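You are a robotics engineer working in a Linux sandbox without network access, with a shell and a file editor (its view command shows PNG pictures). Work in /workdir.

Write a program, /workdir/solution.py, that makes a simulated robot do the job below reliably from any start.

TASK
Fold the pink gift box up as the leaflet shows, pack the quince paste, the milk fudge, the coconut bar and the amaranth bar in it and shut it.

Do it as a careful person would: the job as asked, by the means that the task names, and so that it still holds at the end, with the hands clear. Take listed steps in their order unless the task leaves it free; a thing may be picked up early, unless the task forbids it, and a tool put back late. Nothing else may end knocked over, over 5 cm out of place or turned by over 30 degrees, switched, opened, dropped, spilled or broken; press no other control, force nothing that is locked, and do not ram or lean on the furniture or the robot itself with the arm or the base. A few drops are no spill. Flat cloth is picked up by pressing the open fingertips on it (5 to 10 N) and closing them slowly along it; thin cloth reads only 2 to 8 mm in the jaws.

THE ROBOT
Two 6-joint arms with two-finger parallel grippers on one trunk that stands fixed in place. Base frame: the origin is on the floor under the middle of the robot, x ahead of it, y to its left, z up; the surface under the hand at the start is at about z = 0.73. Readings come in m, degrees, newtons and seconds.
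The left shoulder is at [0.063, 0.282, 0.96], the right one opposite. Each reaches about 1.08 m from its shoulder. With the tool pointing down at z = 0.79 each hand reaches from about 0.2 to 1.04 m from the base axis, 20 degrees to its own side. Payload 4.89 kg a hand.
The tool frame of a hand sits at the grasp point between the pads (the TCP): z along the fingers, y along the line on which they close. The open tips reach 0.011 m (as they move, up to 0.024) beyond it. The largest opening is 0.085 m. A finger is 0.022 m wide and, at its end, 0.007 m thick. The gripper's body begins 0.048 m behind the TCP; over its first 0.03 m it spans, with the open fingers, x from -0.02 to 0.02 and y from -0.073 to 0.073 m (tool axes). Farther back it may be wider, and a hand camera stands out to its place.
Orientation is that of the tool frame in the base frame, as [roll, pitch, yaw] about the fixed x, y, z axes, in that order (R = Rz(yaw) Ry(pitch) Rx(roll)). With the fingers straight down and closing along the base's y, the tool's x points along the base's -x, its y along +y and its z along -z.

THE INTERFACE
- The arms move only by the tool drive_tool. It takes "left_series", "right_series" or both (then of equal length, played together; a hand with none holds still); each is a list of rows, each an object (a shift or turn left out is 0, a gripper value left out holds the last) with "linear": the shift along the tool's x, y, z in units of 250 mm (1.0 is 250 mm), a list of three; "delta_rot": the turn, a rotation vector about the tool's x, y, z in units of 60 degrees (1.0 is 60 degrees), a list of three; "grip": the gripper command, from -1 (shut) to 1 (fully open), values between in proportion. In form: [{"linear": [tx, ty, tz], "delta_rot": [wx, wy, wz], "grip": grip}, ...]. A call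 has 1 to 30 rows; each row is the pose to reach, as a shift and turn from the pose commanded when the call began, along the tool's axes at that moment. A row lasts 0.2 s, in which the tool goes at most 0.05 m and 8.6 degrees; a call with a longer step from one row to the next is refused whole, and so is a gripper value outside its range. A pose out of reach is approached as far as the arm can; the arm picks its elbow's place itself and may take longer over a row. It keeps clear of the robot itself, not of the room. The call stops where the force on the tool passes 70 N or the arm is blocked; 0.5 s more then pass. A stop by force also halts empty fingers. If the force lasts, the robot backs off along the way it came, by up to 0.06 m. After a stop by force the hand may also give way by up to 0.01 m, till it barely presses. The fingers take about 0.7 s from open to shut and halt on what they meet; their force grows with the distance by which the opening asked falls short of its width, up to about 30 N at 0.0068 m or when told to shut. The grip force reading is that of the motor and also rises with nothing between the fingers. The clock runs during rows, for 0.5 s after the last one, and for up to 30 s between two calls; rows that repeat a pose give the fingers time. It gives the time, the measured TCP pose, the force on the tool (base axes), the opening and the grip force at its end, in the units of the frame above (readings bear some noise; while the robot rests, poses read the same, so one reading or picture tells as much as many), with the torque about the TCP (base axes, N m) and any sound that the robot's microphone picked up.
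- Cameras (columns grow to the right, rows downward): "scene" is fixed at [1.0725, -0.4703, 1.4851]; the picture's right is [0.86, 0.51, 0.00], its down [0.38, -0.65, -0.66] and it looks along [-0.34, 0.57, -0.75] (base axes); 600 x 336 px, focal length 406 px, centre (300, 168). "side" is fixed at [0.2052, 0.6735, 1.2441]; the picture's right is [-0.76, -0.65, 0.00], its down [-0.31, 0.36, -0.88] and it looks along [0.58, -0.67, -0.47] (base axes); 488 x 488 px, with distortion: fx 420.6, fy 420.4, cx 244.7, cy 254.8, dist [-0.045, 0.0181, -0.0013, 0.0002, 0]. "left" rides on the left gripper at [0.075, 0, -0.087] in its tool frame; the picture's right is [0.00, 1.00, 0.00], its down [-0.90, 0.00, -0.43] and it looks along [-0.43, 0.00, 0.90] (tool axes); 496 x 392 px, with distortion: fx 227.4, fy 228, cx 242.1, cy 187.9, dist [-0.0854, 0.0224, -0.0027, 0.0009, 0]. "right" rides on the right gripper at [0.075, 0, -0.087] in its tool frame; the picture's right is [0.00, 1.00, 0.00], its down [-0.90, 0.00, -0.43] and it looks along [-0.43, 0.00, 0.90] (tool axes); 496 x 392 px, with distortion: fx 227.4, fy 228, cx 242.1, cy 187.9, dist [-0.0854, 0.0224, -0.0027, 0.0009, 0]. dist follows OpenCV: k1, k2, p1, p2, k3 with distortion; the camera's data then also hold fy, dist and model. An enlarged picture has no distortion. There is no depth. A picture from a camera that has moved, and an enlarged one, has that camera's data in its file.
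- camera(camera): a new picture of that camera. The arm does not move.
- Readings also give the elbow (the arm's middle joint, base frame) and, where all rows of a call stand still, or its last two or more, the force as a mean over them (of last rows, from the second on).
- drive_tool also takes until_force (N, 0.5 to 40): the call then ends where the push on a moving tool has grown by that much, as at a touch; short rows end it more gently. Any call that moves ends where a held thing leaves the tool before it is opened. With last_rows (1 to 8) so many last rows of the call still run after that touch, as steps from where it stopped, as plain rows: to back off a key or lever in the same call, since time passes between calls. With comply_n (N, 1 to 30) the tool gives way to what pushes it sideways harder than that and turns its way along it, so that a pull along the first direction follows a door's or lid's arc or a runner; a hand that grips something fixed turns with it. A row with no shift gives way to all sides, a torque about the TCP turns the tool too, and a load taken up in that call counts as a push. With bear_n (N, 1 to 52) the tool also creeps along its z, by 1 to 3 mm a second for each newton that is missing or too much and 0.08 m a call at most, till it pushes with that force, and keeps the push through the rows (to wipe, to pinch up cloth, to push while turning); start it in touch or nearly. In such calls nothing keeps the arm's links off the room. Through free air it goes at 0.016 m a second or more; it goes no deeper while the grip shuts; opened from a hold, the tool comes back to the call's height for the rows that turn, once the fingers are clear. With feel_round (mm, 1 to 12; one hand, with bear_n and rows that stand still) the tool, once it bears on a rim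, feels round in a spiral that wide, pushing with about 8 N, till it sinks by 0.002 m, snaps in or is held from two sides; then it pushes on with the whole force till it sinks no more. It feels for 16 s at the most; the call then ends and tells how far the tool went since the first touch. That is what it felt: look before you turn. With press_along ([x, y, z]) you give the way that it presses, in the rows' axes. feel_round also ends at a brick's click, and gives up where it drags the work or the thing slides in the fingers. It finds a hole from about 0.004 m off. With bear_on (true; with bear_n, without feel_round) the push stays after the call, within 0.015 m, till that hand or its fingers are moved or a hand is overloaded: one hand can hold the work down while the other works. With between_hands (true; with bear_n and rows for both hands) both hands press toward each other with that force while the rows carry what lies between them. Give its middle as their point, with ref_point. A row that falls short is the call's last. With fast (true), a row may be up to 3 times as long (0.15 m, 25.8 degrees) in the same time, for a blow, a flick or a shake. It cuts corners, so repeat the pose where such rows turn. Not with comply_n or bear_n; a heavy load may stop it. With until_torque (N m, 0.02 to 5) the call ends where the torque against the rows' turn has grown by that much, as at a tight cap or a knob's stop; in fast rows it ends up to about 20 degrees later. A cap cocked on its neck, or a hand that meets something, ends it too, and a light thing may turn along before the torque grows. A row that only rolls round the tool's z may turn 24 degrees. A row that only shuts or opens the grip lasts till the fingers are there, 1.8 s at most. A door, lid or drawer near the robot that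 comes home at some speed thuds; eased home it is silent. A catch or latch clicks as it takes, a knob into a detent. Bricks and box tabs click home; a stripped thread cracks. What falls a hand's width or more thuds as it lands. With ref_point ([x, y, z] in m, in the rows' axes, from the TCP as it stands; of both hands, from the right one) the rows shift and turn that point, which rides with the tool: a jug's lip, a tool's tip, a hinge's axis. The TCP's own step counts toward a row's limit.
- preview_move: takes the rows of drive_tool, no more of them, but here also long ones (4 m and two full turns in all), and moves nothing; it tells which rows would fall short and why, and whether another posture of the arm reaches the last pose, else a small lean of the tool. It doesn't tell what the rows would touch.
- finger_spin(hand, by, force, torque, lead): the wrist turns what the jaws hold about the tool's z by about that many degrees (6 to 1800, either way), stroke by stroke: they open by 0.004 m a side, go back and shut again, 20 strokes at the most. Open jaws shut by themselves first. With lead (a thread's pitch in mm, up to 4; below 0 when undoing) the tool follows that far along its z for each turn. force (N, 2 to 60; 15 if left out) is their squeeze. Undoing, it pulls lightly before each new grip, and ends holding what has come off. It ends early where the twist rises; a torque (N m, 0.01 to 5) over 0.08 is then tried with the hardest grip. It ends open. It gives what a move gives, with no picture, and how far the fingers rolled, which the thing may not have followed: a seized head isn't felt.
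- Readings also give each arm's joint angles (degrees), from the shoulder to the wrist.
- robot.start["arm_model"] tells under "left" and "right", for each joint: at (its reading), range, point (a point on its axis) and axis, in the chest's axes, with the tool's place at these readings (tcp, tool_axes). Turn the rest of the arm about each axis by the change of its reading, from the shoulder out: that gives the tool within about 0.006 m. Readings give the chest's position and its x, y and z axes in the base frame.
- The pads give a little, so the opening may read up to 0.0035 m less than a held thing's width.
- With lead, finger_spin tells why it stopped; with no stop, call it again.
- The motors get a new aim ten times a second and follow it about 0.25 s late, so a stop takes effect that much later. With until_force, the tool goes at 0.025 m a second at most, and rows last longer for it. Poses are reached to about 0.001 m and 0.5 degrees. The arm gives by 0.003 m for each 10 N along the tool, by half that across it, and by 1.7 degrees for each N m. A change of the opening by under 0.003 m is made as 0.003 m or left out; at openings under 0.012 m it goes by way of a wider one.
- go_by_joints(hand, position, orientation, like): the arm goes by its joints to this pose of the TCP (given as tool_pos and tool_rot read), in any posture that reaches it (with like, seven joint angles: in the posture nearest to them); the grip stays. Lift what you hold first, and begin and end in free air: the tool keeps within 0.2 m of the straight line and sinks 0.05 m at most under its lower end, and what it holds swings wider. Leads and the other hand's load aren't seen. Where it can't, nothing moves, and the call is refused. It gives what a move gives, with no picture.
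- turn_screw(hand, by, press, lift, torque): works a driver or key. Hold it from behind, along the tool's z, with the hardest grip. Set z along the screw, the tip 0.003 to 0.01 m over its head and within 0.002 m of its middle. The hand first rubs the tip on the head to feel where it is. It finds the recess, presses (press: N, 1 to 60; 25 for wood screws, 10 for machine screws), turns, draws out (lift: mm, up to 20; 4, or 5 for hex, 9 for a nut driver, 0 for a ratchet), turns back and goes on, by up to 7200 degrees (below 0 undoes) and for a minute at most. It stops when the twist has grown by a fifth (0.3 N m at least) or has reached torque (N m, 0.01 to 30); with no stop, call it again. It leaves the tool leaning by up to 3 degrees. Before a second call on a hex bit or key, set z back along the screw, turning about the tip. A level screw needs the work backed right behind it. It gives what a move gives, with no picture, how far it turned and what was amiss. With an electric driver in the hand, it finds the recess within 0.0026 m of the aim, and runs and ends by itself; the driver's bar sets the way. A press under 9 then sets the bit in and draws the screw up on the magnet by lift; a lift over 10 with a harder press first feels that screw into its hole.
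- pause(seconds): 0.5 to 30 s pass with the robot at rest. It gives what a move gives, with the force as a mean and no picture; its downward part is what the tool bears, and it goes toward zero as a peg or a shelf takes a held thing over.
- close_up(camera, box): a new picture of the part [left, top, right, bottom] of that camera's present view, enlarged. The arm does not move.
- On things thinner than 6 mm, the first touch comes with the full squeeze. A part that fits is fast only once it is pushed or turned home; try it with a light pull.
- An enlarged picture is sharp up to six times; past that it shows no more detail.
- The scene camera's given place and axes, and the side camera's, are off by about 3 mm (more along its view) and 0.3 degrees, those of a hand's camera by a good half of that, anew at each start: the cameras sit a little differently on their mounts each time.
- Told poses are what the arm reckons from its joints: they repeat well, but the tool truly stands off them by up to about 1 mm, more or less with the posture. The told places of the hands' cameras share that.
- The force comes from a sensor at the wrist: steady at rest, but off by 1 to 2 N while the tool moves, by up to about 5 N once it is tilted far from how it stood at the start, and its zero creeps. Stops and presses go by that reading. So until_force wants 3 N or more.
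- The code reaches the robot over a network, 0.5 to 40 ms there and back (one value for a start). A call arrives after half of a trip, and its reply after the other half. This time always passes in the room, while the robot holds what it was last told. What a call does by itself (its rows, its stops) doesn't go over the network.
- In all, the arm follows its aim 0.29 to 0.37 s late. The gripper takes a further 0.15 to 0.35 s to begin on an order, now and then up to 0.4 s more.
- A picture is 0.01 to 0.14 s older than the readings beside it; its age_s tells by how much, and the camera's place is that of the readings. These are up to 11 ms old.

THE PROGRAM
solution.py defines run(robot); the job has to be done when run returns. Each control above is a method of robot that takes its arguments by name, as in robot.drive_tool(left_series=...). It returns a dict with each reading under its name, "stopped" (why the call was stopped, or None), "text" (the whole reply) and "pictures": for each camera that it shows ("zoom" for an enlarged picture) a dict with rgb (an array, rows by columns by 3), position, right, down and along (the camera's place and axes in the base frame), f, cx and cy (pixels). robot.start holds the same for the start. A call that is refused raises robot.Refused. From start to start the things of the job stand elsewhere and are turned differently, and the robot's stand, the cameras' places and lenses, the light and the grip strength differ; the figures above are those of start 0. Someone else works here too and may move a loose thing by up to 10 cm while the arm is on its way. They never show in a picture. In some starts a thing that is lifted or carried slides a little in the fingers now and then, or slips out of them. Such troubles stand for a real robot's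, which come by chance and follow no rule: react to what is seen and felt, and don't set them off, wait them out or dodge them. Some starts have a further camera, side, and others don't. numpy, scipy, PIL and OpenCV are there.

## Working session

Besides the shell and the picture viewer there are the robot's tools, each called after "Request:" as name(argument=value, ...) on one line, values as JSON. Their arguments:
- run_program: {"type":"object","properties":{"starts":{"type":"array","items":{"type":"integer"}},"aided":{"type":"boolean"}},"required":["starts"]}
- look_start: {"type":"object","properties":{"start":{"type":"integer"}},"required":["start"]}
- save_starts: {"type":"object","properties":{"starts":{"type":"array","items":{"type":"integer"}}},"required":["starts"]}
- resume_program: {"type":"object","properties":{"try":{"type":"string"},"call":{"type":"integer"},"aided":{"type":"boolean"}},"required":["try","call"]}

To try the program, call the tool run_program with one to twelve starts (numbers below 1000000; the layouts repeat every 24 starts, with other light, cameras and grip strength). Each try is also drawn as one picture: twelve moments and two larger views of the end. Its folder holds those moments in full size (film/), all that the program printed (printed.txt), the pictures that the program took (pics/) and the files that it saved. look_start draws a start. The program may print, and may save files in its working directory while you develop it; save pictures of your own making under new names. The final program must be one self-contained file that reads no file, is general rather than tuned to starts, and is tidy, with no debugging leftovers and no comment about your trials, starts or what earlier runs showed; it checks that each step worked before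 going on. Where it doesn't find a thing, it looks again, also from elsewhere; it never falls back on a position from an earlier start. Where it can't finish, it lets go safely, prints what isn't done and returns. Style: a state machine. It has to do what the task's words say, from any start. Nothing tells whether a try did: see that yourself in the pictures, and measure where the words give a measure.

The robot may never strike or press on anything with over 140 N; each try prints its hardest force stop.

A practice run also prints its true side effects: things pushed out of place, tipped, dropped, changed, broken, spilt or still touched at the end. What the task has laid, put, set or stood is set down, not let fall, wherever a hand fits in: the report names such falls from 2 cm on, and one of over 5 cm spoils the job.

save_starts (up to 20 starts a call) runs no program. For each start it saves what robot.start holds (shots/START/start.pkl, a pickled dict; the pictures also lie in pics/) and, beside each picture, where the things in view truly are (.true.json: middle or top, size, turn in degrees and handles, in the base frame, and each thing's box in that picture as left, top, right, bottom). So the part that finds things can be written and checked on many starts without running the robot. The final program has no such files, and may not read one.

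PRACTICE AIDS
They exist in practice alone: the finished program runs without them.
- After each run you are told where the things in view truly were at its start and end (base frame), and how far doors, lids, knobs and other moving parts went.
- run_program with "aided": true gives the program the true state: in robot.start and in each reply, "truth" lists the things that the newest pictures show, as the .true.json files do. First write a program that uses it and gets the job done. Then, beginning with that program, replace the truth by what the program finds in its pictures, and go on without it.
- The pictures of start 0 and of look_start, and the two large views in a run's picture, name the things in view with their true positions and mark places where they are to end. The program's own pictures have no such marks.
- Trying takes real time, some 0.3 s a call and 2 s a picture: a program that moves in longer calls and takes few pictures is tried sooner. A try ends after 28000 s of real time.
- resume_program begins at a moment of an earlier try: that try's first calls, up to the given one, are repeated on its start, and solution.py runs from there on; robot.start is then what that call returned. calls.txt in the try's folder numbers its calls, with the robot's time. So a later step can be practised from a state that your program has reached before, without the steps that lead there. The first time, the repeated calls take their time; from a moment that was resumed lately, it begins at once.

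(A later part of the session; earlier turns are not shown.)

Request:
run_program(starts=[0,1,2,3,12,17,4,5], aided=true)

```text
start 0: the program ran to its end; ended at 590 s after 356 calls; force stops 0; side effects: none; picture: runs/048_start0/film.png
truly, at the start (base frame, m): pink gift box middle [0.776, 0.06, 0.731], turned -116.0 degrees; quince paste middle [0.706, 0.416, 0.739], turned 152.0 degrees; pink gift box inside top [0.78, 0.058, 0.732], turned -116.0 degrees; milk fudge middle [0.698, -0.152, 0.739], turned 58.0 degrees; coconut bar middle [0.772, -0.17, 0.739], turned -116.0 degrees; amaranth bar middle [0.952, 0.301, 0.739], turned -13.0 degrees; pink gift box left front ear middle [0.752, 0.19, 0.731], turned to -0.0 degrees (shut 90.0, open 0.0); brass wing nut middle [0.84, 0.497, 0.83], turned -90.0 degrees; pink gift box left inner wall middle [0.849, 0.212, 0.731], turned to 0.0 degrees (shut 90.0, open 0.0); pink gift box left wall top middle [0.837, 0.187, 0.731], turned to 0.0 degrees (shut 90.0, open 0.0); pink gift box left outer wall middle [0.825, 0.161, 0.731], turned to 0.0 degrees (shut 90.0, open 0.0); pink gift box front wall middle [0.705, 0.095, 0.731], turned to 0.0 degrees (shut 90.0, open 0.0); mill bridge middle [0.84, 0.561, 0.819], turned -90.0 degrees; new grinding disc middle [0.92, 0.421, 0.742], turned -90.0 degrees; pink gift box left back ear middle [0.892, 0.122, 0.731], turned to 0.0 degrees (shut 90.0, open 0.0); pink gift box right inner wall middle [0.703, -0.091, 0.731], turned to -0.0 degrees (shut 90.0, open 0.0)
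truly, at the end (base frame, m): pink gift box middle [0.682, 0.107, 0.731], turned -90.0 degrees; quince paste middle [0.702, 0.147, 0.741], turned 89.0 degrees; pink gift box inside top [0.686, 0.107, 0.732], turned -90.0 degrees; milk fudge middle [0.701, 0.071, 0.741], turned 91.0 degrees; coconut bar middle [0.661, 0.067, 0.741], turned -91.0 degrees; amaranth bar middle [0.662, 0.144, 0.741], turned -90.0 degrees; pink gift box left wall top middle [0.682, 0.191, 0.783], turned to 90.1 degrees (shut 90.0, open 0.0); pink gift box right wall top middle [0.681, 0.023, 0.783], turned to 90.2 degrees (shut 90.0, open 0.0); pink gift box left back ear middle [0.712, 0.191, 0.755], turned to 89.5 degrees (shut 90.0, open 0.0); pink gift box left outer wall middle [0.682, 0.193, 0.757], turned to 89.5 degrees (shut 90.0, open 0.0); pink gift box left lid wing middle [0.68, 0.185, 0.763], turned to 87.9 degrees (shut 90.0, open 0.0); pink gift box left inner wall middle [0.682, 0.188, 0.757], turned to 90.0 degrees (shut 90.0, open 0.0); pink gift box left front ear middle [0.651, 0.191, 0.756], turned to 89.5 degrees (shut 90.0, open 0.0); pink gift box right lid wing middle [0.68, 0.029, 0.763], turned to 88.7 degrees (shut 90.0, open 0.0); pink gift box right outer wall middle [0.681, 0.021, 0.757], turned to 89.5 degrees (shut 90.0, open 0.0); pink gift box right inner wall middle [0.681, 0.026, 0.757], turned to 89.0 degrees (shut 90.0, open 0.0)
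truly, parts that move: pink gift box left front ear turns from 90 (shut) to 0 (open) degrees: -0 at the start, -34.1 to 160.5 on the way, 89.5 at the end; pink gift box left inner wall turns from 90 (shut) to 0 (open) degrees: 0 at the start, 0 to 106.6 on the way, 90 at the end; pink gift box left wall top turns from 90 (shut) to 0 (open) degrees: 0 at the start, -0.1 to 97.1 on the way, 90.1 at the end; pink gift box left outer wall turns from 90 (shut) to 0 (open) degrees: 0 at the start, 0 to 90.5 on the way, 89.5 at the end; pink gift box front wall turns from 90 (shut) to 0 (open) degrees: 0 at the start, 0 to 151.5 on the way, 89.1 at the end; pink gift box left back ear turns from 90 (shut) to 0 (open) degrees: 0 at the start, -27.7 to 152.5 on the way, 89.5 at the end; pink gift box right inner wall turns from 90 (shut) to 0 (open) degrees: -0 at the start, -0 to 107.5 on the way, 89 at the end; pink gift box right back ear turns from 90 (shut) to 0 (open) degrees: 0 at the start, -27.7 to 147.6 on the way, 89.5 at the end

start 1: the program ran to its end; ended at 629 s after 380 calls; force stops 0; side effects: none; picture: runs/048_start1/film.png
truly, at the start (base frame, m): pink gift box middle [0.737, 0.099, 0.731], turned -124.0 degrees; quince paste middle [0.712, 0.44, 0.739], turned 75.0 degrees; pink gift box inside top [0.74, 0.097, 0.732], turned -124.0 degrees; milk fudge middle [0.975, -0.126, 0.739], turned -92.0 degrees; coconut bar middle [0.758, -0.179, 0.739], turned -55.0 degrees; amaranth bar middle [0.991, 0.227, 0.739], turned 178.0 degrees; pink gift box right inner wall middle [0.642, -0.04, 0.731], turned to 0.0 degrees (shut 90.0, open 0.0); pink gift box right wall top middle [0.658, -0.017, 0.731], turned to 0.0 degrees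 (shut 90.0, open 0.0); pink gift box right outer wall middle [0.674, 0.006, 0.731], turned to -0.0 degrees (shut 90.0, open 0.0); pink gift box left front ear middle [0.732, 0.231, 0.731], turned to -0.0 degrees (shut 90.0, open 0.0); pink gift box front wall middle [0.671, 0.143, 0.731], turned to 0.0 degrees (shut 90.0, open 0.0); pink gift box right front ear middle [0.612, 0.054, 0.731], turned to -0.0 degrees (shut 90.0, open 0.0); pink gift box right back ear middle [0.741, -0.033, 0.731], turned to 0.0 degrees (shut 90.0, open 0.0); pink gift box left outer wall middle [0.8, 0.191, 0.731], turned to -0.0 degrees (shut 90.0, open 0.0); pink gift box right lid wing middle [0.814, -0.071, 0.731], turned to 0.0 degrees (shut 90.0, open 0.0); brass wing nut middle [0.84, 0.497, 0.83], turned -90.0 degrees
truly, at the end (base frame, m): pink gift box middle [0.681, 0.082, 0.731], turned -90.0 degrees; quince paste middle [0.7, 0.123, 0.741], turned 91.0 degrees; pink gift box inside top [0.685, 0.082, 0.732], turned -90.0 degrees; milk fudge middle [0.7, 0.045, 0.741], turned -89.0 degrees; coconut bar middle [0.66, 0.039, 0.741], turned 90.0 degrees; amaranth bar middle [0.661, 0.117, 0.741], turned -90.0 degrees; pink gift box left wall top middle [0.68, 0.166, 0.783], turned to 90.1 degrees (shut 90.0, open 0.0); pink gift box right wall top middle [0.681, -0.002, 0.783], turned to 89.3 degrees (shut 90.0, open 0.0); pink gift box left back ear middle [0.71, 0.166, 0.755], turned to 89.5 degrees (shut 90.0, open 0.0); pink gift box left outer wall middle [0.68, 0.168, 0.757], turned to 89.5 degrees (shut 90.0, open 0.0); pink gift box left lid wing middle [0.678, 0.16, 0.763], turned to 87.9 degrees (shut 90.0, open 0.0); pink gift box left inner wall middle [0.68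, 0.164, 0.757], turned to 90.0 degrees (shut 90.0, open 0.0); pink gift box right lid wing middle [0.679, 0.004, 0.763], turned to 88.8 degrees (shut 90.0, open 0.0); pink gift box right outer wall middle [0.681, -0.004, 0.757], turned to 89.5 degrees (shut 90.0, open 0.0); pink gift box left front ear middle [0.649, 0.166, 0.756], turned to 89.5 degrees (shut 90.0, open 0.0); pink gift box right inner wall middle [0.681, 0.001, 0.758], turned to 89.9 degrees (shut 90.0, open 0.0)
truly, parts that move: pink gift box right inner wall turns from 90 (shut) to 0 (open) degrees: 0 at the start, 0 to 103.4 on the way, 89.9 at the end; pink gift box right wall top turns from 90 (shut) to 0 (open) degrees: 0 at the start, -0.1 to 102.3 on the way, 89.3 at the end; pink gift box right outer wall turns from 90 (shut) to 0 (open) degrees: -0 at the start, -0 to 90.5 on the way, 89.5 at the end; pink gift box left front ear turns from 90 (shut) to 0 (open) degrees: -0 at the start, -39.3 to 160.5 on the way, 89.5 at the end; pink gift box front wall turns from 90 (shut) to 0 (open) degrees: 0 at the start, 0 to 152.5 on the way, 89 at the end; pink gift box right front ear turns from 90 (shut) to 0 (open) degrees: -0 at the start, -39.3 to 157.8 on the way, 89.5 at the end; pink gift box right back ear turns from 90 (shut) to 0 (open) degrees: 0 at the start, -32.3 to 150.8 on the way, 89.5 at the end; pink gift box left outer wall turns from 90 (shut) to 0 (open) degrees: -0 at the start, -0 to 90.5 on the way, 89.5 at the end

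start 2: the program ran to its end; ended at 694 s after 420 calls; force stops 0; side effects: none; picture: runs/048_start2/film.png
truly, at the start (base frame, m): pink gift box middle [0.726, 0.099, 0.731], turned -85.0 degrees; quince paste middle [0.64, 0.437, 0.739], turned -162.0 degrees; pink gift box inside top [0.73, 0.1, 0.732], turned -85.0 degrees; milk fudge middle [0.842, -0.101, 0.739], turned 135.0 degrees; coconut bar middle [0.682, -0.167, 0.739], turned -63.0 degrees; amaranth bar middle [0.825, 0.292, 0.739], turned -125.0 degrees; pink gift box right front ear middle [0.657, -0.013, 0.731], turned to -0.0 degrees (shut 90.0, open 0.0); pink gift box right inner wall middle [0.739, -0.068, 0.731], turned to 0.0 degrees (shut 90.0, open 0.0); pink gift box right wall top middle [0.737, -0.041, 0.731], turned to 0.0 degrees (shut 90.0, open 0.0); pink gift box right outer wall middle [0.735, -0.012, 0.731], turned to -0.0 degrees (shut 90.0, open 0.0); pink gift box front wall middle [0.647, 0.093, 0.731], turned to 0.0 degrees (shut 90.0, open 0.0); pink gift box left front ear middle [0.64, 0.199, 0.731], turned to -0.0 degrees (shut 90.0, open 0.0); pink gift box right back ear middle [0.812, -0.001, 0.731], turned to 0.0 degrees (shut 90.0, open 0.0); pink gift box left inner wall middle [0.713, 0.267, 0.731], turned to 0.0 degrees (shut 90.0, open 0.0); pink gift box left wall top middle [0.715, 0.239, 0.731], turned to 0.0 degrees (shut 90.0, open 0.0); pink gift box left outer wall middle [0.717, 0.211, 0.731], turned to -0.0 degrees (shut 90.0, open 0.0)
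truly, at the end (base frame, m): pink gift box middle [0.634, 0.243, 0.731], turned -118.0 degrees; quince paste middle [0.668, 0.258, 0.741], turned -119.0 degrees; pink gift box inside top [0.638, 0.241, 0.732], turned -118.0 degrees; milk fudge middle [0.854, -0.127, 0.739], turned 180.0 degrees; coconut bar middle [0.765, -0.149, 0.739], turned -85.0 degrees; amaranth bar middle [0.786, 0.354, 0.739], turned -90.0 degrees; pink gift box right lid wing middle [0.636, 0.133, 0.837], turned to 1.4 degrees (shut 90.0, open 0.0); pink gift box tuck flap middle [0.679, 0.219, 0.911], turned to 1.0 degrees (shut 90.0, open 0.0); pink gift box lid middle [0.681, 0.219, 0.835], turned to 1.3 degrees (shut 90.0, open 0.0); pink gift box right wall top middle [0.595, 0.169, 0.783], turned to 90.7 degrees (shut 90.0, open 0.0); pink gift box right back ear middle [0.622, 0.155, 0.755], turned to 89.5 degrees (shut 90.0, open 0.0); pink gift box right outer wall middle [0.594, 0.167, 0.757], turned to 89.5 degrees (shut 90.0, open 0.0); pink gift box right inner wall middle [0.597, 0.171, 0.757], turned to 88.8 degrees (shut 90.0, open 0.0); pink gift box back wall middle [0.682, 0.218, 0.757], turned to 89.8 degrees (shut 90.0, open 0.0); pink gift box right front ear middle [0.569, 0.183, 0.755], turned to 89.5 degrees (shut 90.0, open 0.0); pink gift box left lid wing middle [0.725, 0.304, 0.837], turned to 0.0 degrees (shut 90.0, open 0.0)
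truly, parts that move: pink gift box right front ear turns from 90 (shut) to 0 (open) degrees: -0 at the start, -43.9 to 158.9 on the way, 89.5 at the end; pink gift box right inner wall turns from 90 (shut) to 0 (open) degrees: 0 at the start, 0 to 106.4 on the way, 88.8 at the end; pink gift box right wall top turns from 90 (shut) to 0 (open) degrees: 0 at the start, -0.1 to 102.8 on the way, 90.7 at the end; pink gift box right outer wall turns from 90 (shut) to 0 (open) degrees: -0 at the start, -0 to 90.5 on the way, 89.5 at the end; pink gift box front wall turns from 90 (shut) to 0 (open) degrees: 0 at the start, 0 to 153.6 on the way, 90.1 at the end; pink gift box left front ear turns from 90 (shut) to 0 (open) degrees: -0 at the start, -43.9 to 160.6 on the way, 89.5 at the end; pink gift box right back ear turns from 90 (shut) to 0 (open) degrees: 0 at the start, -27.7 to 149.2 on the way, 89.5 at the end; pink gift box left inner wall turns from 90 (shut) to 0 (open) degrees: 0 at the start, 0 to 107.7 on the way, 89.7 at the end

start 3: the program ran to its end; ended at 609 s after 376 calls; force stops 0; side effects: none; picture: runs/048_start3/film.png
truly, at the start (base frame, m): pink gift box middle [0.699, -0.019, 0.731], turned -123.0 degrees; quince paste middle [0.63, 0.257, 0.739], turned -114.0 degrees; pink gift box inside top [0.702, -0.021, 0.732], turned -123.0 degrees; milk fudge middle [0.847, -0.208, 0.741], turned 121.0 degrees; coconut bar middle [0.697, -0.297, 0.739], turned -145.0 degrees; amaranth bar middle [0.713, 0.277, 0.739], turned -76.0 degrees; brass wing nut middle [0.74, 0.397, 0.83], turned -90.0 degrees; pink gift box right back ear middle [0.706, -0.151, 0.731], turned to 0.0 degrees (shut 90.0, open 0.0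); pink gift box right inner wall middle [0.607, -0.16, 0.731], turned to -0.0 degrees (shut 90.0, open 0.0); pink gift box right lid wing middle [0.78, -0.187, 0.731], turned to 0.0 degrees (shut 90.0, open 0.0); pink gift box right wall top middle [0.623, -0.137, 0.731], turned to -0.0 degrees (shut 90.0, open 0.0); mill bridge middle [0.74, 0.461, 0.819], turned -90.0 degrees; pink gift box right outer wall middle [0.638, -0.113, 0.731], turned to 0.0 degrees (shut 90.0, open 0.0); brass wing nut middle [0.74, 0.525, 0.83], turned -90.0 degrees; pink gift box right front ear middle [0.576, -0.066, 0.731], turned to 0.0 degrees (shut 90.0, open 0.0); pink gift box back wall middle [0.766, -0.063, 0.731], turned to -0.0 degrees (shut 90.0, open 0.0)
truly, at the end (base frame, m): pink gift box middle [0.58, -0.021, 0.731], turned -91.0 degrees; quince paste middle [0.602, 0.02, 0.741], turned -91.0 degrees; pink gift box inside top [0.584, -0.021, 0.732], turned -91.0 degrees; milk fudge middle [0.603, -0.057, 0.741], turned -91.0 degrees; coconut bar middle [0.561, -0.061, 0.741], turned -92.0 degrees; amaranth bar middle [0.563, 0.016, 0.741], turned -91.0 degrees; pink gift box right wall top middle [0.579, -0.104, 0.783], turned to 91.3 degrees (shut 90.0, open 0.0); pink gift box left wall top middle [0.581, 0.063, 0.783], turned to 90.3 degrees (shut 90.0, open 0.0); pink gift box right back ear middle [0.609, -0.104, 0.755], turned to 89.5 degrees (shut 90.0, open 0.0); pink gift box right outer wall middle [0.579, -0.107, 0.757], turned to 89.5 degrees (shut 90.0, open 0.0); pink gift box right lid wing middle [0.578, -0.099, 0.763], turned to 87.9 degrees (shut 90.0, open 0.0); pink gift box right inner wall middle [0.579, -0.102, 0.757], turned to 88.8 degrees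 (shut 90.0, open 0.0); pink gift box left outer wall middle [0.581, 0.065, 0.757], turned to 89.5 degrees (shut 90.0, open 0.0); pink gift box left lid wing middle [0.579, 0.057, 0.763], turned to 88.4 degrees (shut 90.0, open 0.0); pink gift box right front ear middle [0.549, -0.104, 0.756], turned to 89.5 degrees (shut 90.0, open 0.0); pink gift box left inner wall middle [0.581, 0.06, 0.757], turned to 89.2 degrees (shut 90.0, open 0.0)
truly, parts that move: pink gift box right back ear turns from 90 (shut) to 0 (open) degrees: 0 at the start, -27.7 to 153.7 on the way, 89.5 at the end; pink gift box right inner wall turns from 90 (shut) to 0 (open) degrees: -0 at the start, -0 to 108.1 on the way, 88.8 at the end; pink gift box right lid wing turns from 90 (shut) to 0 (open) degrees: 0 at the start, 0 to 143.8 on the way, 87.9 at the end; pink gift box right wall top turns from 90 (shut) to 0 (open) degrees: -0 at the start, -0.1 to 101.7 on the way, 91.3 at the end; pink gift box right outer wall turns from 90 (shut) to 0 (open) degrees: 0 at the start, 0 to 90.6 on the way, 89.5 at the end; pink gift box right front ear turns from 90 (shut) to 0 (open) degrees: 0 at the start, -29.9 to 158.4 on the way, 89.5 at the end; pink gift box back wall turns from 90 (shut) to 0 (open) degrees: -0 at the start, -0.5 to 150 on the way, 91.5 at the end; pink gift box left outer wall turns from 90 (shut) to 0 (open) degrees: -0 at the start, -0 to 90.4 on the way, 89.5 at the end

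start 12: the program ran to its end; ended at 637 s after 394 calls; force stops 0; side effects: none; picture: runs/048_start12/film.png
truly, at the start (base frame, m): pink gift box middle [0.721, 0.05, 0.731], turned -53.0 degrees; quince paste middle [0.822, 0.201, 0.741], turned 76.0 degrees; pink gift box inside top [0.724, 0.053, 0.732], turned -53.0 degrees; milk fudge middle [0.802, -0.273, 0.739], turned -148.0 degrees; coconut bar middle [0.641, -0.238, 0.739], turned -169.0 degrees; amaranth bar middle [0.659, 0.338, 0.739], turned -87.0 degrees; pink gift box left inner wall middle [0.62, 0.185, 0.731], turned to -0.0 degrees (shut 90.0, open 0.0); pink gift box left wall top middle [0.637, 0.163, 0.731], turned to -0.0 degrees (shut 90.0, open 0.0); pink gift box left outer wall middle [0.654, 0.14, 0.731], turned to 0.0 degrees (shut 90.0, open 0.0); brass wing nut middle [0.79, 0.397, 0.83], turned -90.0 degrees; pink gift box left front ear middle [0.594, 0.089, 0.731], turned to -0.0 degrees (shut 90.0, open 0.0); pink gift box left back ear middle [0.719, 0.182, 0.731], turned to 0.0 degrees (shut 90.0, open 0.0); mill bridge middle [0.79, 0.461, 0.819], turned -90.0 degrees; pink gift box left lid wing middle [0.791, 0.223, 0.731], turned to 0.0 degrees (shut 90.0, open 0.0); pink gift box right front ear middle [0.722, -0.082, 0.731], turned to -0.0 degrees (shut 90.0, open 0.0); pink gift box front wall middle [0.657, 0.003, 0.731], turned to -0.0 degrees (shut 90.0, open 0.0)
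truly, at the end (base frame, m): pink gift box middle [0.633, -0.022, 0.731], turned -90.0 degrees; quince paste middle [0.652, 0.017, 0.741], turned 90.0 degrees; pink gift box inside top [0.637, -0.022, 0.732], turned -90.0 degrees; milk fudge middle [0.653, -0.059, 0.741], turned -90.0 degrees; coconut bar middle [0.612, -0.061, 0.741], turned -91.0 degrees; amaranth bar middle [0.612, 0.016, 0.741], turned -89.0 degrees; pink gift box right wall top middle [0.632, -0.105, 0.783], turned to 89.6 degrees (shut 90.0, open 0.0); pink gift box left wall top middle [0.633, 0.062, 0.783], turned to 89.5 degrees (shut 90.0, open 0.0); pink gift box right back ear middle [0.662, -0.105, 0.755], turned to 89.5 degrees (shut 90.0, open 0.0); pink gift box right outer wall middle [0.632, -0.108, 0.757], turned to 89.5 degrees (shut 90.0, open 0.0); pink gift box right lid wing middle [0.63, -0.099, 0.763], turned to 88.8 degrees (shut 90.0, open 0.0); pink gift box right inner wall middle [0.632, -0.102, 0.758], turned to 89.6 degrees (shut 90.0, open 0.0); pink gift box right front ear middle [0.601, -0.105, 0.756], turned to 89.5 degrees (shut 90.0, open 0.0); pink gift box left outer wall middle [0.633, 0.065, 0.757], turned to 89.5 degrees (shut 90.0, open 0.0); pink gift box left lid wing middle [0.632, 0.056, 0.763], turned to 88.8 degrees (shut 90.0, open 0.0); pink gift box left inner wall middle [0.633, 0.059, 0.758], turned to 89.7 degrees (shut 90.0, open 0.0)
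truly, parts that move: pink gift box left inner wall turns from 90 (shut) to 0 (open) degrees: -0 at the start, -0 to 107.9 on the way, 89.7 at the end; pink gift box left wall top turns from 90 (shut) to 0 (open) degrees: -0 at the start, -0.1 to 103 on the way, 89.5 at the end; pink gift box left outer wall turns from 90 (shut) to 0 (open) degrees: 0 at the start, 0 to 90.5 on the way, 89.5 at the end; pink gift box left front ear turns from 90 (shut) to 0 (open) degrees: -0 at the start, -29.1 to 159.9 on the way, 89.5 at the end; pink gift box left back ear turns from 90 (shut) to 0 (open) degrees: 0 at the start, -27.7 to 149.4 on the way, 89.5 at the end; pink gift box left lid wing turns from 90 (shut) to 0 (open) degrees: 0 at the start, 0 to 143.5 on the way, 88.8 at the end; pink gift box right front ear turns from 90 (shut) to 0 (open) degrees: -0 at the start, -29.1 to 158.4 on the way, 89.5 at the end; pink gift box front wall turns from 90 (shut) to 0 (open) degrees: -0 at the start, -0 to 150.5 on the way, 89.2 at the end

start 17: the program ran to its end; ended at 575 s after 357 calls; force stops 0; side effects: none; picture: runs/048_start17/film.png
truly, at the start (base frame, m): pink gift box middle [0.683, 0.07, 0.731], turned -73.0 degrees; quince paste middle [0.619, 0.22, 0.741], turned 143.0 degrees; pink gift box inside top [0.687, 0.071, 0.732], turned -73.0 degrees; milk fudge middle [0.68, -0.213, 0.739], turned 40.0 degrees; coconut bar middle [0.88, -0.169, 0.739], turned 116.0 degrees; amaranth bar middle [0.762, 0.316, 0.739], turned -148.0 degrees; pink gift box left inner wall middle [0.634, 0.231, 0.731], turned to 0.0 degrees (shut 90.0, open 0.0); brass wing nut middle [0.79, 0.447, 0.83], turned -90.0 degrees; pink gift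 box left wall top middle [0.642, 0.205, 0.731], turned to 0.0 degrees (shut 90.0, open 0.0); pink gift box left outer wall middle [0.65, 0.177, 0.731], turned to -0.0 degrees (shut 90.0, open 0.0); pink gift box left back ear middle [0.727, 0.195, 0.731], turned to 0.0 degrees (shut 90.0, open 0.0); pink gift box left front ear middle [0.577, 0.15, 0.731], turned to -0.0 degrees (shut 90.0, open 0.0); mill bridge middle [0.79, 0.511, 0.819], turned -90.0 degrees; pink gift box left lid wing middle [0.808, 0.209, 0.731], turned to 0.0 degrees (shut 90.0, open 0.0); pink gift box back wall middle [0.759, 0.093, 0.731], turned to -0.0 degrees (shut 90.0, open 0.0); new grinding disc middle [0.87, 0.371, 0.742], turned -90.0 degrees
truly, at the end (base frame, m): pink gift box middle [0.637, 0.042, 0.731], turned -91.0 degrees; quince paste middle [0.657, 0.082, 0.741], turned -92.0 degrees; pink gift box inside top [0.641, 0.042, 0.732], turned -91.0 degrees; milk fudge middle [0.656, 0.005, 0.741], turned 90.0 degrees; coconut bar middle [0.615, -0.001, 0.741], turned 88.0 degrees; amaranth bar middle [0.616, 0.076, 0.741], turned -91.0 degrees; pink gift box left wall top middle [0.638, 0.126, 0.783], turned to 91.0 degrees (shut 90.0, open 0.0); pink gift box right wall top middle [0.635, -0.042, 0.783], turned to 91.2 degrees (shut 90.0, open 0.0); pink gift box left back ear middle [0.668, 0.125, 0.755], turned to 89.5 degrees (shut 90.0, open 0.0); pink gift box left outer wall middle [0.638, 0.128, 0.757], turned to 89.5 degrees (shut 90.0, open 0.0); pink gift box left lid wing middle [0.637, 0.12, 0.763], turned to 88.3 degrees (shut 90.0, open 0.0); pink gift box left inner wall middle [0.638, 0.123, 0.757], turned to 88.7 degrees (shut 90.0, open 0.0); pink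 gift box left front ear middle [0.608, 0.126, 0.756], turned to 89.5 degrees (shut 90.0, open 0.0); pink gift box right lid wing middle [0.634, -0.036, 0.763], turned to 87.9 degrees (shut 90.0, open 0.0); pink gift box right outer wall middle [0.635, -0.044, 0.757], turned to 89.5 degrees (shut 90.0, open 0.0); pink gift box right inner wall middle [0.635, -0.039, 0.757], turned to 88.9 degrees (shut 90.0, open 0.0)
truly, parts that move: pink gift box left inner wall turns from 90 (shut) to 0 (open) degrees: 0 at the start, 0 to 103.4 on the way, 88.7 at the end; pink gift box left wall top turns from 90 (shut) to 0 (open) degrees: 0 at the start, 0 to 101.6 on the way, 91 at the end; pink gift box left outer wall turns from 90 (shut) to 0 (open) degrees: -0 at the start, -0 to 90.5 on the way, 89.5 at the end; pink gift box left back ear turns from 90 (shut) to 0 (open) degrees: 0 at the start, -27.7 to 149.7 on the way, 89.5 at the end; pink gift box left front ear turns from 90 (shut) to 0 (open) degrees: -0 at the start, -37.2 to 159.7 on the way, 89.5 at the end; pink gift box left lid wing turns from 90 (shut) to 0 (open) degrees: 0 at the start, 0 to 145.1 on the way, 88.3 at the end; pink gift box back wall turns from 90 (shut) to 0 (open) degrees: -0 at the start, -0.5 to 149.8 on the way, 91.5 at the end; pink gift box right outer wall turns from 90 (shut) to 0 (open) degrees: -0 at the start, -0 to 90.4 on the way, 89.5 at the end

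start 4: the program ran to its end; ended at 587 s after 350 calls; force stops 0; side effects: none; picture: runs/048_start4/film.png
truly, at the start (base frame, m): pink gift box middle [0.788, 0.139, 0.731], turned -97.0 degrees; quince paste middle [0.665, 0.399, 0.739], turned -25.0 degrees; pink gift box inside top [0.792, 0.139, 0.732], turned -97.0 degrees; milk fudge middle [0.954, -0.118, 0.739], turned -83.0 degrees; coconut bar middle [0.779, -0.192, 0.739], turned 164.0 degrees; amaranth bar middle [0.951, 0.309, 0.739], turned 177.0 degrees; brass wing nut middle [0.84, 0.497, 0.83], turned -90.0 degrees; pink gift box left front ear middle [0.724, 0.255, 0.731], turned to -0.0 degrees (shut 90.0, open 0.0); mill bridge middle [0.84, 0.561, 0.819], turned -90.0 degrees; pink gift box left inner wall middle [0.809, 0.306, 0.731], turned to 0.0 degrees (shut 90.0, open 0.0); pink gift box left wall top middle [0.805, 0.279, 0.731], turned to 0.0 degrees (shut 90.0, open 0.0); pink gift box right inner wall middle [0.767, -0.027, 0.731], turned to 0.0 degrees (shut 90.0, open 0.0); brass wing nut middle [0.84, 0.625, 0.83], turned -90.0 degrees; pink gift box left outer wall middle [0.802, 0.251, 0.731], turned to -0.0 degrees (shut 90.0, open 0.0); pink gift box right wall top middle [0.77, 0.0, 0.731], turned to 0.0 degrees (shut 90.0, open 0.0); pink gift box front wall middle [0.709, 0.149, 0.731], turned to 0.0 degrees (shut 90.0, open 0.0)
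truly, at the end (base frame, m): pink gift box middle [0.682, 0.085, 0.731], turned -90.0 degrees; quince paste middle [0.699, 0.127, 0.741], turned -90.0 degrees; pink gift box inside top [0.686, 0.085, 0.732], turned -90.0 degrees; milk fudge middle [0.699, 0.05, 0.741], turned -89.0 degrees; coconut bar middle [0.66, 0.043, 0.741], turned 90.0 degrees; amaranth bar middle [0.661, 0.12, 0.741], turned -90.0 degrees; pink gift box left wall top middle [0.681, 0.169, 0.783], turned to 93.5 degrees (shut 90.0, open 0.0); pink gift box right wall top middle [0.682, 0.001, 0.783], turned to 89.2 degrees (shut 90.0, open 0.0); pink gift box left back ear middle [0.711, 0.169, 0.755], turned to 89.5 degrees (shut 90.0, open 0.0); pink gift box left outer wall middle [0.681, 0.171, 0.757], turned to 89.5 degrees (shut 90.0, open 0.0); pink gift box left lid wing middle [0.68, 0.163, 0.762], turned to 87.8 degrees (shut 90.0, open 0.0); pink gift box left inner wall middle [0.681, 0.166, 0.757], turned to 86.6 degrees (shut 90.0, open 0.0); pink gift box right outer wall middle [0.682, -0.001, 0.757], turned to 89.5 degrees (shut 90.0, open 0.0); pink gift box right lid wing middle [0.681, 0.007, 0.762], turned to 88.8 degrees (shut 90.0, open 0.0); pink gift box left front ear middle [0.651, 0.168, 0.756], turned to 89.5 degrees (shut 90.0, open 0.0); pink gift box right inner wall middle [0.682, 0.004, 0.758], turned to 90.0 degrees (shut 90.0, open 0.0)
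truly, parts that move: pink gift box left front ear turns from 90 (shut) to 0 (open) degrees: -0 at the start, -38 to 162 on the way, 89.5 at the end; pink gift box left inner wall turns from 90 (shut) to 0 (open) degrees: 0 at the start, 0 to 106.8 on the way, 86.6 at the end; pink gift box left wall top turns from 90 (shut) to 0 (open) degrees: 0 at the start, -0.1 to 102.7 on the way, 93.5 at the end; pink gift box right inner wall turns from 90 (shut) to 0 (open) degrees: 0 at the start, 0 to 107 on the way, 90 at the end; pink gift box left outer wall turns from 90 (shut) to 0 (open) degrees: -0 at the start, -0 to 90.5 on the way, 89.5 at the end; pink gift box right wall top turns from 90 (shut) to 0 (open) degrees: 0 at the start, -0.1 to 103.1 on the way, 89.2 at the end; pink gift box front wall turns from 90 (shut) to 0 (open) degrees: 0 at the start, 0 to 152.3 on the way, 89.2 at the end; pink gift box right outer wall turns from 90 (shut) to 0 (open) degrees: -0 at the start, -0 to 90.5 on the way, 89.5 at the end

start 5: the program ran to its end; ended at 576 s after 348 calls; force stops 0; side effects: none; picture: runs/048_start5/film.png
truly, at the start (base frame, m): pink gift box middle [0.775, -0.019, 0.731], turned -19.0 degrees; quince paste middle [0.715, 0.254, 0.739], turned -161.0 degrees; pink gift box inside top [0.777, -0.015, 0.732], turned -19.0 degrees; milk fudge middle [0.873, -0.306, 0.739], turned -121.0 degrees; coconut bar middle [0.775, -0.295, 0.739], turned -9.0 degrees; amaranth bar middle [0.665, 0.177, 0.739], turned -53.0 degrees; pink gift box left lid wing middle [0.736, 0.164, 0.731], turned to 0.0 degrees (shut 90.0, open 0.0); pink gift box left back ear middle [0.7, 0.09, 0.731], turned to 0.0 degrees (shut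 90.0, open 0.0); pink gift box left inner wall middle [0.616, 0.037, 0.731], turned to -0.0 degrees (shut 90.0, open 0.0); pink gift box left wall top middle [0.643, 0.027, 0.731], turned to -0.0 degrees (shut 90.0, open 0.0); brass wing nut middle [0.84, 0.347, 0.83], turned -90.0 degrees; pink gift box left outer wall middle [0.669, 0.018, 0.731], turned to -0.0 degrees (shut 90.0, open 0.0); pink gift box left front ear middle [0.649, -0.057, 0.731], turned to -0.0 degrees (shut 90.0, open 0.0); pink gift box front wall middle [0.749, -0.093, 0.731], turned to 0.0 degrees (shut 90.0, open 0.0); pink gift box lid middle [0.827, 0.131, 0.731], turned to -0.0 degrees (shut 90.0, open 0.0); mill bridge middle [0.84, 0.411, 0.819], turned -90.0 degrees
truly, at the end (base frame, m): pink gift box middle [0.683, -0.002, 0.731], turned -91.0 degrees; quince paste middle [0.704, 0.039, 0.741], turned -91.0 degrees; pink gift box inside top [0.687, -0.002, 0.732], turned -91.0 degrees; milk fudge middle [0.702, -0.038, 0.741], turned -90.0 degrees; coconut bar middle [0.662, -0.042, 0.741], turned -92.0 degrees; amaranth bar middle [0.665, 0.035, 0.741], turned 89.0 degrees; pink gift box right wall top middle [0.682, -0.085, 0.783], turned to 91.0 degrees (shut 90.0, open 0.0); pink gift box left wall top middle [0.684, 0.082, 0.783], turned to 90.1 degrees (shut 90.0, open 0.0); pink gift box right back ear middle [0.712, -0.086, 0.755], turned to 89.5 degrees (shut 90.0, open 0.0); pink gift box right outer wall middle [0.682, -0.088, 0.757], turned to 89.5 degrees (shut 90.0, open 0.0); pink gift box right lid wing middle [0.681, -0.08, 0.763], turned to 87.8 degrees (shut 90.0, open 0.0); pink gift box right inner wall middle [0.682, -0.083, 0.757], turned to 89.1 degrees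 (shut 90.0, open 0.0); pink gift box left lid wing middle [0.682, 0.077, 0.763], turned to 87.7 degrees (shut 90.0, open 0.0); pink gift box left outer wall middle [0.684, 0.084, 0.757], turned to 89.5 degrees (shut 90.0, open 0.0); pink gift box left inner wall middle [0.684, 0.08, 0.757], turned to 90.2 degrees (shut 90.0, open 0.0); pink gift box right front ear middle [0.652, -0.085, 0.756], turned to 89.5 degrees (shut 90.0, open 0.0)
truly, parts that move: pink gift box left lid wing turns from 90 (shut) to 0 (open) degrees: 0 at the start, 0 to 145.9 on the way, 87.7 at the end; pink gift box left back ear turns from 90 (shut) to 0 (open) degrees: 0 at the start, -27.7 to 150.1 on the way, 89.5 at the end; pink gift box left inner wall turns from 90 (shut) to 0 (open) degrees: -0 at the start, -0 to 107 on the way, 90.2 at the end; pink gift box left wall top turns from 90 (shut) to 0 (open) degrees: -0 at the start, -0.1 to 103 on the way, 90.1 at the end; pink gift box left outer wall turns from 90 (shut) to 0 (open) degrees: -0 at the start, -0.1 to 90.5 on the way, 89.5 at the end; pink gift box left front ear turns from 90 (shut) to 0 (open) degrees: -0 at the start, -27.7 to 158.5 on the way, 89.5 at the end; pink gift box front wall turns from 90 (shut) to 0 (open) degrees: 0 at the start, 0 to 150.1 on the way, 89.2 at the end; pink gift box lid turns from 90 (shut) to 0 (open) degrees: -0 at the start, -36.1 to 89.4 on the way, 89.4 at the end
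```

```bash
cd /workdir; ls runs | tail -20; wc -l src/*.py; cat runs/048_start2*/log.txt | cut -c1-330
```

```text
042_start9
043_start9
044_start9
045_start0
045_start1
045_start12
045_start17
045_start2
045_start3
046_start17
047_start0
047_start2
048_start0
048_start1
048_start12
048_start17
048_start2
048_start3
048_start4
048_start5
  224 src/a_core.py
   71 src/b_card.py
  243 src/c_vision.py
  128 src/d_scene.py
  277 src/e_folds.py
  164 src/f_moves.py
  470 src/g_job.py
 1577 total
#2 SURVEY 13s 726,99,-85.5 e(0,-0,1) site [592.  80.] -1 coc0.88e2 mil0.56e2 qui0.54e2 ama0.42e3
   pick 28 coc r 34 6 w=34.1 F=4.6 ([0.682, -0.167, 0.739], -63.0) [ 1. -1.]
#15 PARK 38s 726,99,-85.5 e(0,-0,1)
#33 SURVEY 43s 726,99,-85.5 e(0,-0,0)
   pick 51 mil r 34 6 w=32.9 F=3.8 ([0.842, -0.101, 0.739], 135.0) [ 0. -0.]
#38 PARK 68s 726,99,-85.5 e(0,-0,0)
#56 SURVEY 72s 726,99,-85.5 e(-0,-0,1)
   pick 74 ama l 58 6 w=56.4 F=4.5 ([0.825, 0.292, 0.739], -125.0) [-0. -3.]
#61 PARK 97s 726,99,-85.5 e(-0,-0,1)
#79 SURVEY 102s 726,99,-85.5 e(-0,-0,1)
#84 DRAG 120s 726,99,-85.5 e(-0,-0,1)
#94 SURVEY 125s 610,82,-88.9 e(-0,-1,-0)
#99 DRAG 143s 610,82,-88.9 e(-0,-1,-0)
#109 SURVEY 158s 595,81,-89.9 e(-0,-0,-0)
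#122 DRAG 174s 595,81,-89.9 e(-0,-0,-0)
#132 SURVEY 188s 593,80,-90.1 e(0,-0,0)
#145 BACK_WALL 225s 593,80,-90.1 e(0,-2,0) bw=84/82 l=-16/-16
#163 FRONT_WALL 247s 593,80,-90.1 e(0,-1,-1) fw=90/89
   pinch_front_wall w=1.9 F=29.3
#172 EARS 287s 593,80,-90.1 e(-1,-0,0) bw=76/76 rfe=93/93 rbe=90/87
   pinch_front_wall w=1.9 F=29.3
#188 EARS 329s 593,80,-90.1 e(-1,-0,0) lfe=93/94 lbe=93/88
#204 SIDE_WALLS 343s 593,80,-90.1 e(-1,-0,0) bw=87/85 l=0/1
   ! 222 press_side_wall/bear  heard: click, click
#212 SIDE_WALLS 368s 593,80,-90.1 e(-1,-0,0) low=90/? lwt=90/? liw=90/90
   pinch_front_wall w=1.9 F=29.2
   ! 240 press_side_wall/bear  heard: click, click
#226 SIDE_WALLS 402s 593,80,-90.1 e(-1,-0,0) row=90/? rwt=90/? riw=90/?
#244 SLIDE 411s 634,81,-90.3 e(0,1,0)
   pick 264 qui l 58 20 w=50.5 F=3.7 ([0.64, 0.437, 0.739], -162.0) [ 1. -3.]
#251 PACK 438s 634,81,-90.3 e(0,1,0) qui [-34.  25.] -3 (array([-36.,  22.,  11.]), 0)
   pick 285 mil r 58 20 w=56.1 F=4.4 ([0.854, -0.126, 0.739], 180.0) [ 0. -2.]
#272 PACK 458s 634,81,-90.3 e(-162,-1,-28)
PACK: the box has been moved
   ! 294 free_hands/withdraw  right hand out of reach, approached as far as the arm can: row 7 (row 7: joint 3 at its end (1 is at the shoulder); short by 0.02 m and 0.0 degrees)
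#287 RECOVER 469s 634,81,-90.3 e(-162,-1,-28)
   ! 301 survey/inspect_box  right hand out of reach, approached as far as the arm can: row 11 (row 11: joint 3 at its end (1 is at the shoulder); short by 0.023 m and 5.0 degrees)
#294 SURVEY 484s 653,232,64.2 e(2,22,178)
SURVEY: the left hand fell short
   ! 303 free_hands/withdraw  right hand out of reach, approached as far as the arm can: row 1 (row 1: joint 3 at its end (1 is at the shoulder); short by 0.017 m and 0.0 degrees)
#301 RECOVER 486s 653,232,64.2 e(2,22,178)
   ! 310 survey/inspect_box  right hand out of reach, approached as far as the arm can: row 11 (row 11: joint 3 at its end (1 is at the shoulder); short by 0.023 m and 5.0 degrees)
#303 SURVEY 500s 651,232,62.6 e(2,20,179)
SURVEY: the left hand fell short
   ! 312 free_hands/withdraw  right hand out of reach, approached as far as the arm can: row 1 (row 1: joint 3 at its end (1 is at the shoulder); short by 0.017 m and 0.0 degrees)
#310 RECOVER 503s 651,232,62.6 e(2,20,179)
   ! 319 survey/inspect_box  right hand out of reach, approached as far as the arm can: row 11 (row 11: joint 3 at its end (1 is at the shoulder); short by 0.025 m and 6.0 degrees)
#312 SURVEY 516s 651,232,62.7 e(2,20,179)
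SURVEY: the left hand fell short
   ! 321 free_hands/withdraw  right hand out of reach, approached as far as the arm can: row 1 (row 1: joint 3 at its end (1 is at the shoulder); short by 0.017 m and 0.0 degrees)
#319 RECOVER 518s 651,232,62.7 e(2,20,179)
   ! 328 survey/inspect_box  right hand out of reach, approached as far as the arm can: row 11 (row 11: joint 3 at its end (1 is at the shoulder); short by 0.025 m and 6.0 degrees)
#321 SURVEY 532s 651,232,62.8 e(2,20,179)
SURVEY: the left hand fell short
   ! 330 free_hands/withdraw  right hand out of reach, approached as far as the arm can: row 1 (row 1: joint 3 at its end (1 is at the shoulder); short by 0.017 m and 0.0 degrees)
#328 RECOVER 534s 651,232,62.8 e(2,20,179)
   ! 337 survey/inspect_box  right hand out of reach, approached as far as the arm can: row 11 (row 11: joint 3 at its end (1 is at the shoulder); short by 0.023 m and 5.0 degrees)
#330 SURVEY 548s 651,232,62.9 e(2,20,179)
SURVEY: the left hand fell short
   ! 339 free_hands/withdraw  right hand out of reach, approached as far as the arm can: row 1 (row 1: joint 3 at its end (1 is at the shoulder); short by 0.017 m and 0.0 degrees)
#337 RECOVER 550s 651,232,62.9 e(2,20,179)
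   ! 346 survey/inspect_box  right hand out of reach, approached as far as the arm can: row 11 (row 11: joint 3 at its end (1 is at the shoulder); short by 0.023 m and 5.0 degrees)
#339 SURVEY 563s 651,232,63.2 e(2,20,179)
SURVEY: the left hand fell short
   ! 348 free_hands/withdraw  right hand out of reach, approached as far as the arm can: row 1 (row 1: joint 3 at its end (1 is at the shoulder); short by 0.017 m and 0.0 degrees)
#346 RECOVER 566s 651,232,63.2 e(2,20,179)
   ! 355 survey/inspect_box  right hand out of reach, approached as far as the arm can: row 11 (row 11: joint 3 at its end (1 is at the shoulder); short by 0.025 m and 6.0 degrees)
#348 SURVEY 580s 652,232,63.4 e(2,21,179)
SURVEY: the left hand fell short
   ! 357 free_hands/withdraw  right hand out of reach, approached as far as the arm can: row 1 (row 1: joint 3 at its end (1 is at the shoulder); short by 0.017 m and 0.0 degrees)
#355 RECOVER 582s 652,232,63.4 e(2,21,179)
   ! 364 survey/inspect_box  right hand out of reach, approached as far as the arm can: row 11 (row 11: joint 3 at its end (1 is at the shoulder); short by 0.023 m and 5.0 degrees)
#357 SURVEY 596s 652,232,63.3 e(2,21,179)
SURVEY: the left hand fell short
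   ! 366 free_hands/withdraw  right hand out of reach, approached as far as the arm can: row 1 (row 1: joint 3 at its end (1 is at the shoulder); short by 0.017 m and 0.0 degrees)
#364 RECOVER 598s 652,232,63.3 e(2,21,179)
   ! 373 survey/inspect_box  right hand out of reach, approached as far as the arm can: row 11 (row 11: joint 3 at its end (1 is at the shoulder); short by 0.023 m and 5.0 degrees)
#366 SURVEY 612s 651,233,62.8 e(2,19,179)
SURVEY: the left hand fell short
   ! 375 free_hands/withdraw  right hand out of reach, approached as far as the arm can: row 1 (row 1: joint 3 at its end (1 is at the shoulder); short by 0.017 m and 0.0 degrees)
#373 RECOVER 614s 651,233,62.8 e(2,19,179)
   ! 382 survey/inspect_box  right hand out of reach, approached as far as the arm can: row 11 (row 11: joint 3 at its end (1 is at the shoulder); short by 0.025 m and 6.0 degrees)
#375 SURVEY 628s 651,232,63.0 e(2,20,179)
SURVEY: the left hand fell short
   ! 384 free_hands/withdraw  right hand out of reach, approached as far as the arm can: row 1 (row 1: joint 3 at its end (1 is at the shoulder); short by 0.017 m and 0.0 degrees)
#382 RECOVER 630s 651,232,63.0 e(2,20,179)
   ! 391 survey/inspect_box  right hand out of reach, approached as far as the arm can: row 11 (row 11: joint 3 at its end (1 is at the shoulder); short by 0.025 m and 6.0 degrees)
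#384 SURVEY 644s 652,232,63.0 e(2,21,179)
SURVEY: the left hand fell short
   ! 393 free_hands/withdraw  right hand out of reach, approached as far as the arm can: row 1 (row 1: joint 3 at its end (1 is at the shoulder); short by 0.017 m and 0.0 degrees)
#391 RECOVER 646s 652,232,63.0 e(2,21,179)
   ! 400 survey/inspect_box  right hand out of reach, approached as far as the arm can: row 11 (row 11: joint 3 at its end (1 is at the shoulder); short by 0.025 m and 6.0 degrees)
#393 SURVEY 660s 651,233,62.9 e(1,20,179)
SURVEY: the left hand fell short
   ! 402 free_hands/withdraw  right hand out of reach, approached as far as the arm can: row 1 (row 1: joint 3 at its end (1 is at the shoulder); short by 0.017 m and 0.0 degrees)
#400 RECOVER 662s 651,233,62.9 e(1,20,179)
   ! 409 survey/inspect_box  right hand out of reach, approached as far as the arm can: row 11 (row 11: joint 3 at its end (1 is at the shoulder); short by 0.023 m and 5.0 degrees)
#402 SURVEY 676s 651,232,63.3 e(2,20,179)
SURVEY: the left hand fell short
   ! 411 free_hands/withdraw  right hand out of reach, approached as far as the arm can: row 1 (row 1: joint 3 at its end (1 is at the shoulder); short by 0.017 m and 0.0 degrees)
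#409 RECOVER 678s 651,232,63.3 e(2,20,179)
   ! 418 survey/inspect_box  right hand out of reach, approached as far as the arm can: row 11 (row 11: joint 3 at its end (1 is at the shoulder); short by 0.023 m and 5.0 degrees)
#411 SURVEY 692s 653,231,64.2 e(2,22,178)
SURVEY: the left hand fell short
Not done: milk fudge, coconut bar, amaranth bar, left wing, right wing, flap, lid
   ! 420 free_hands/withdraw  right hand out of reach, approached as far as the arm can: row 1 (row 1: joint 3 at its end (1 is at the shoulder); short by 0.017 m and 0.0 degrees)
#418 GIVE_UP 694s 653,231,64.2 e(2,22,178)
[694s #420] end
```

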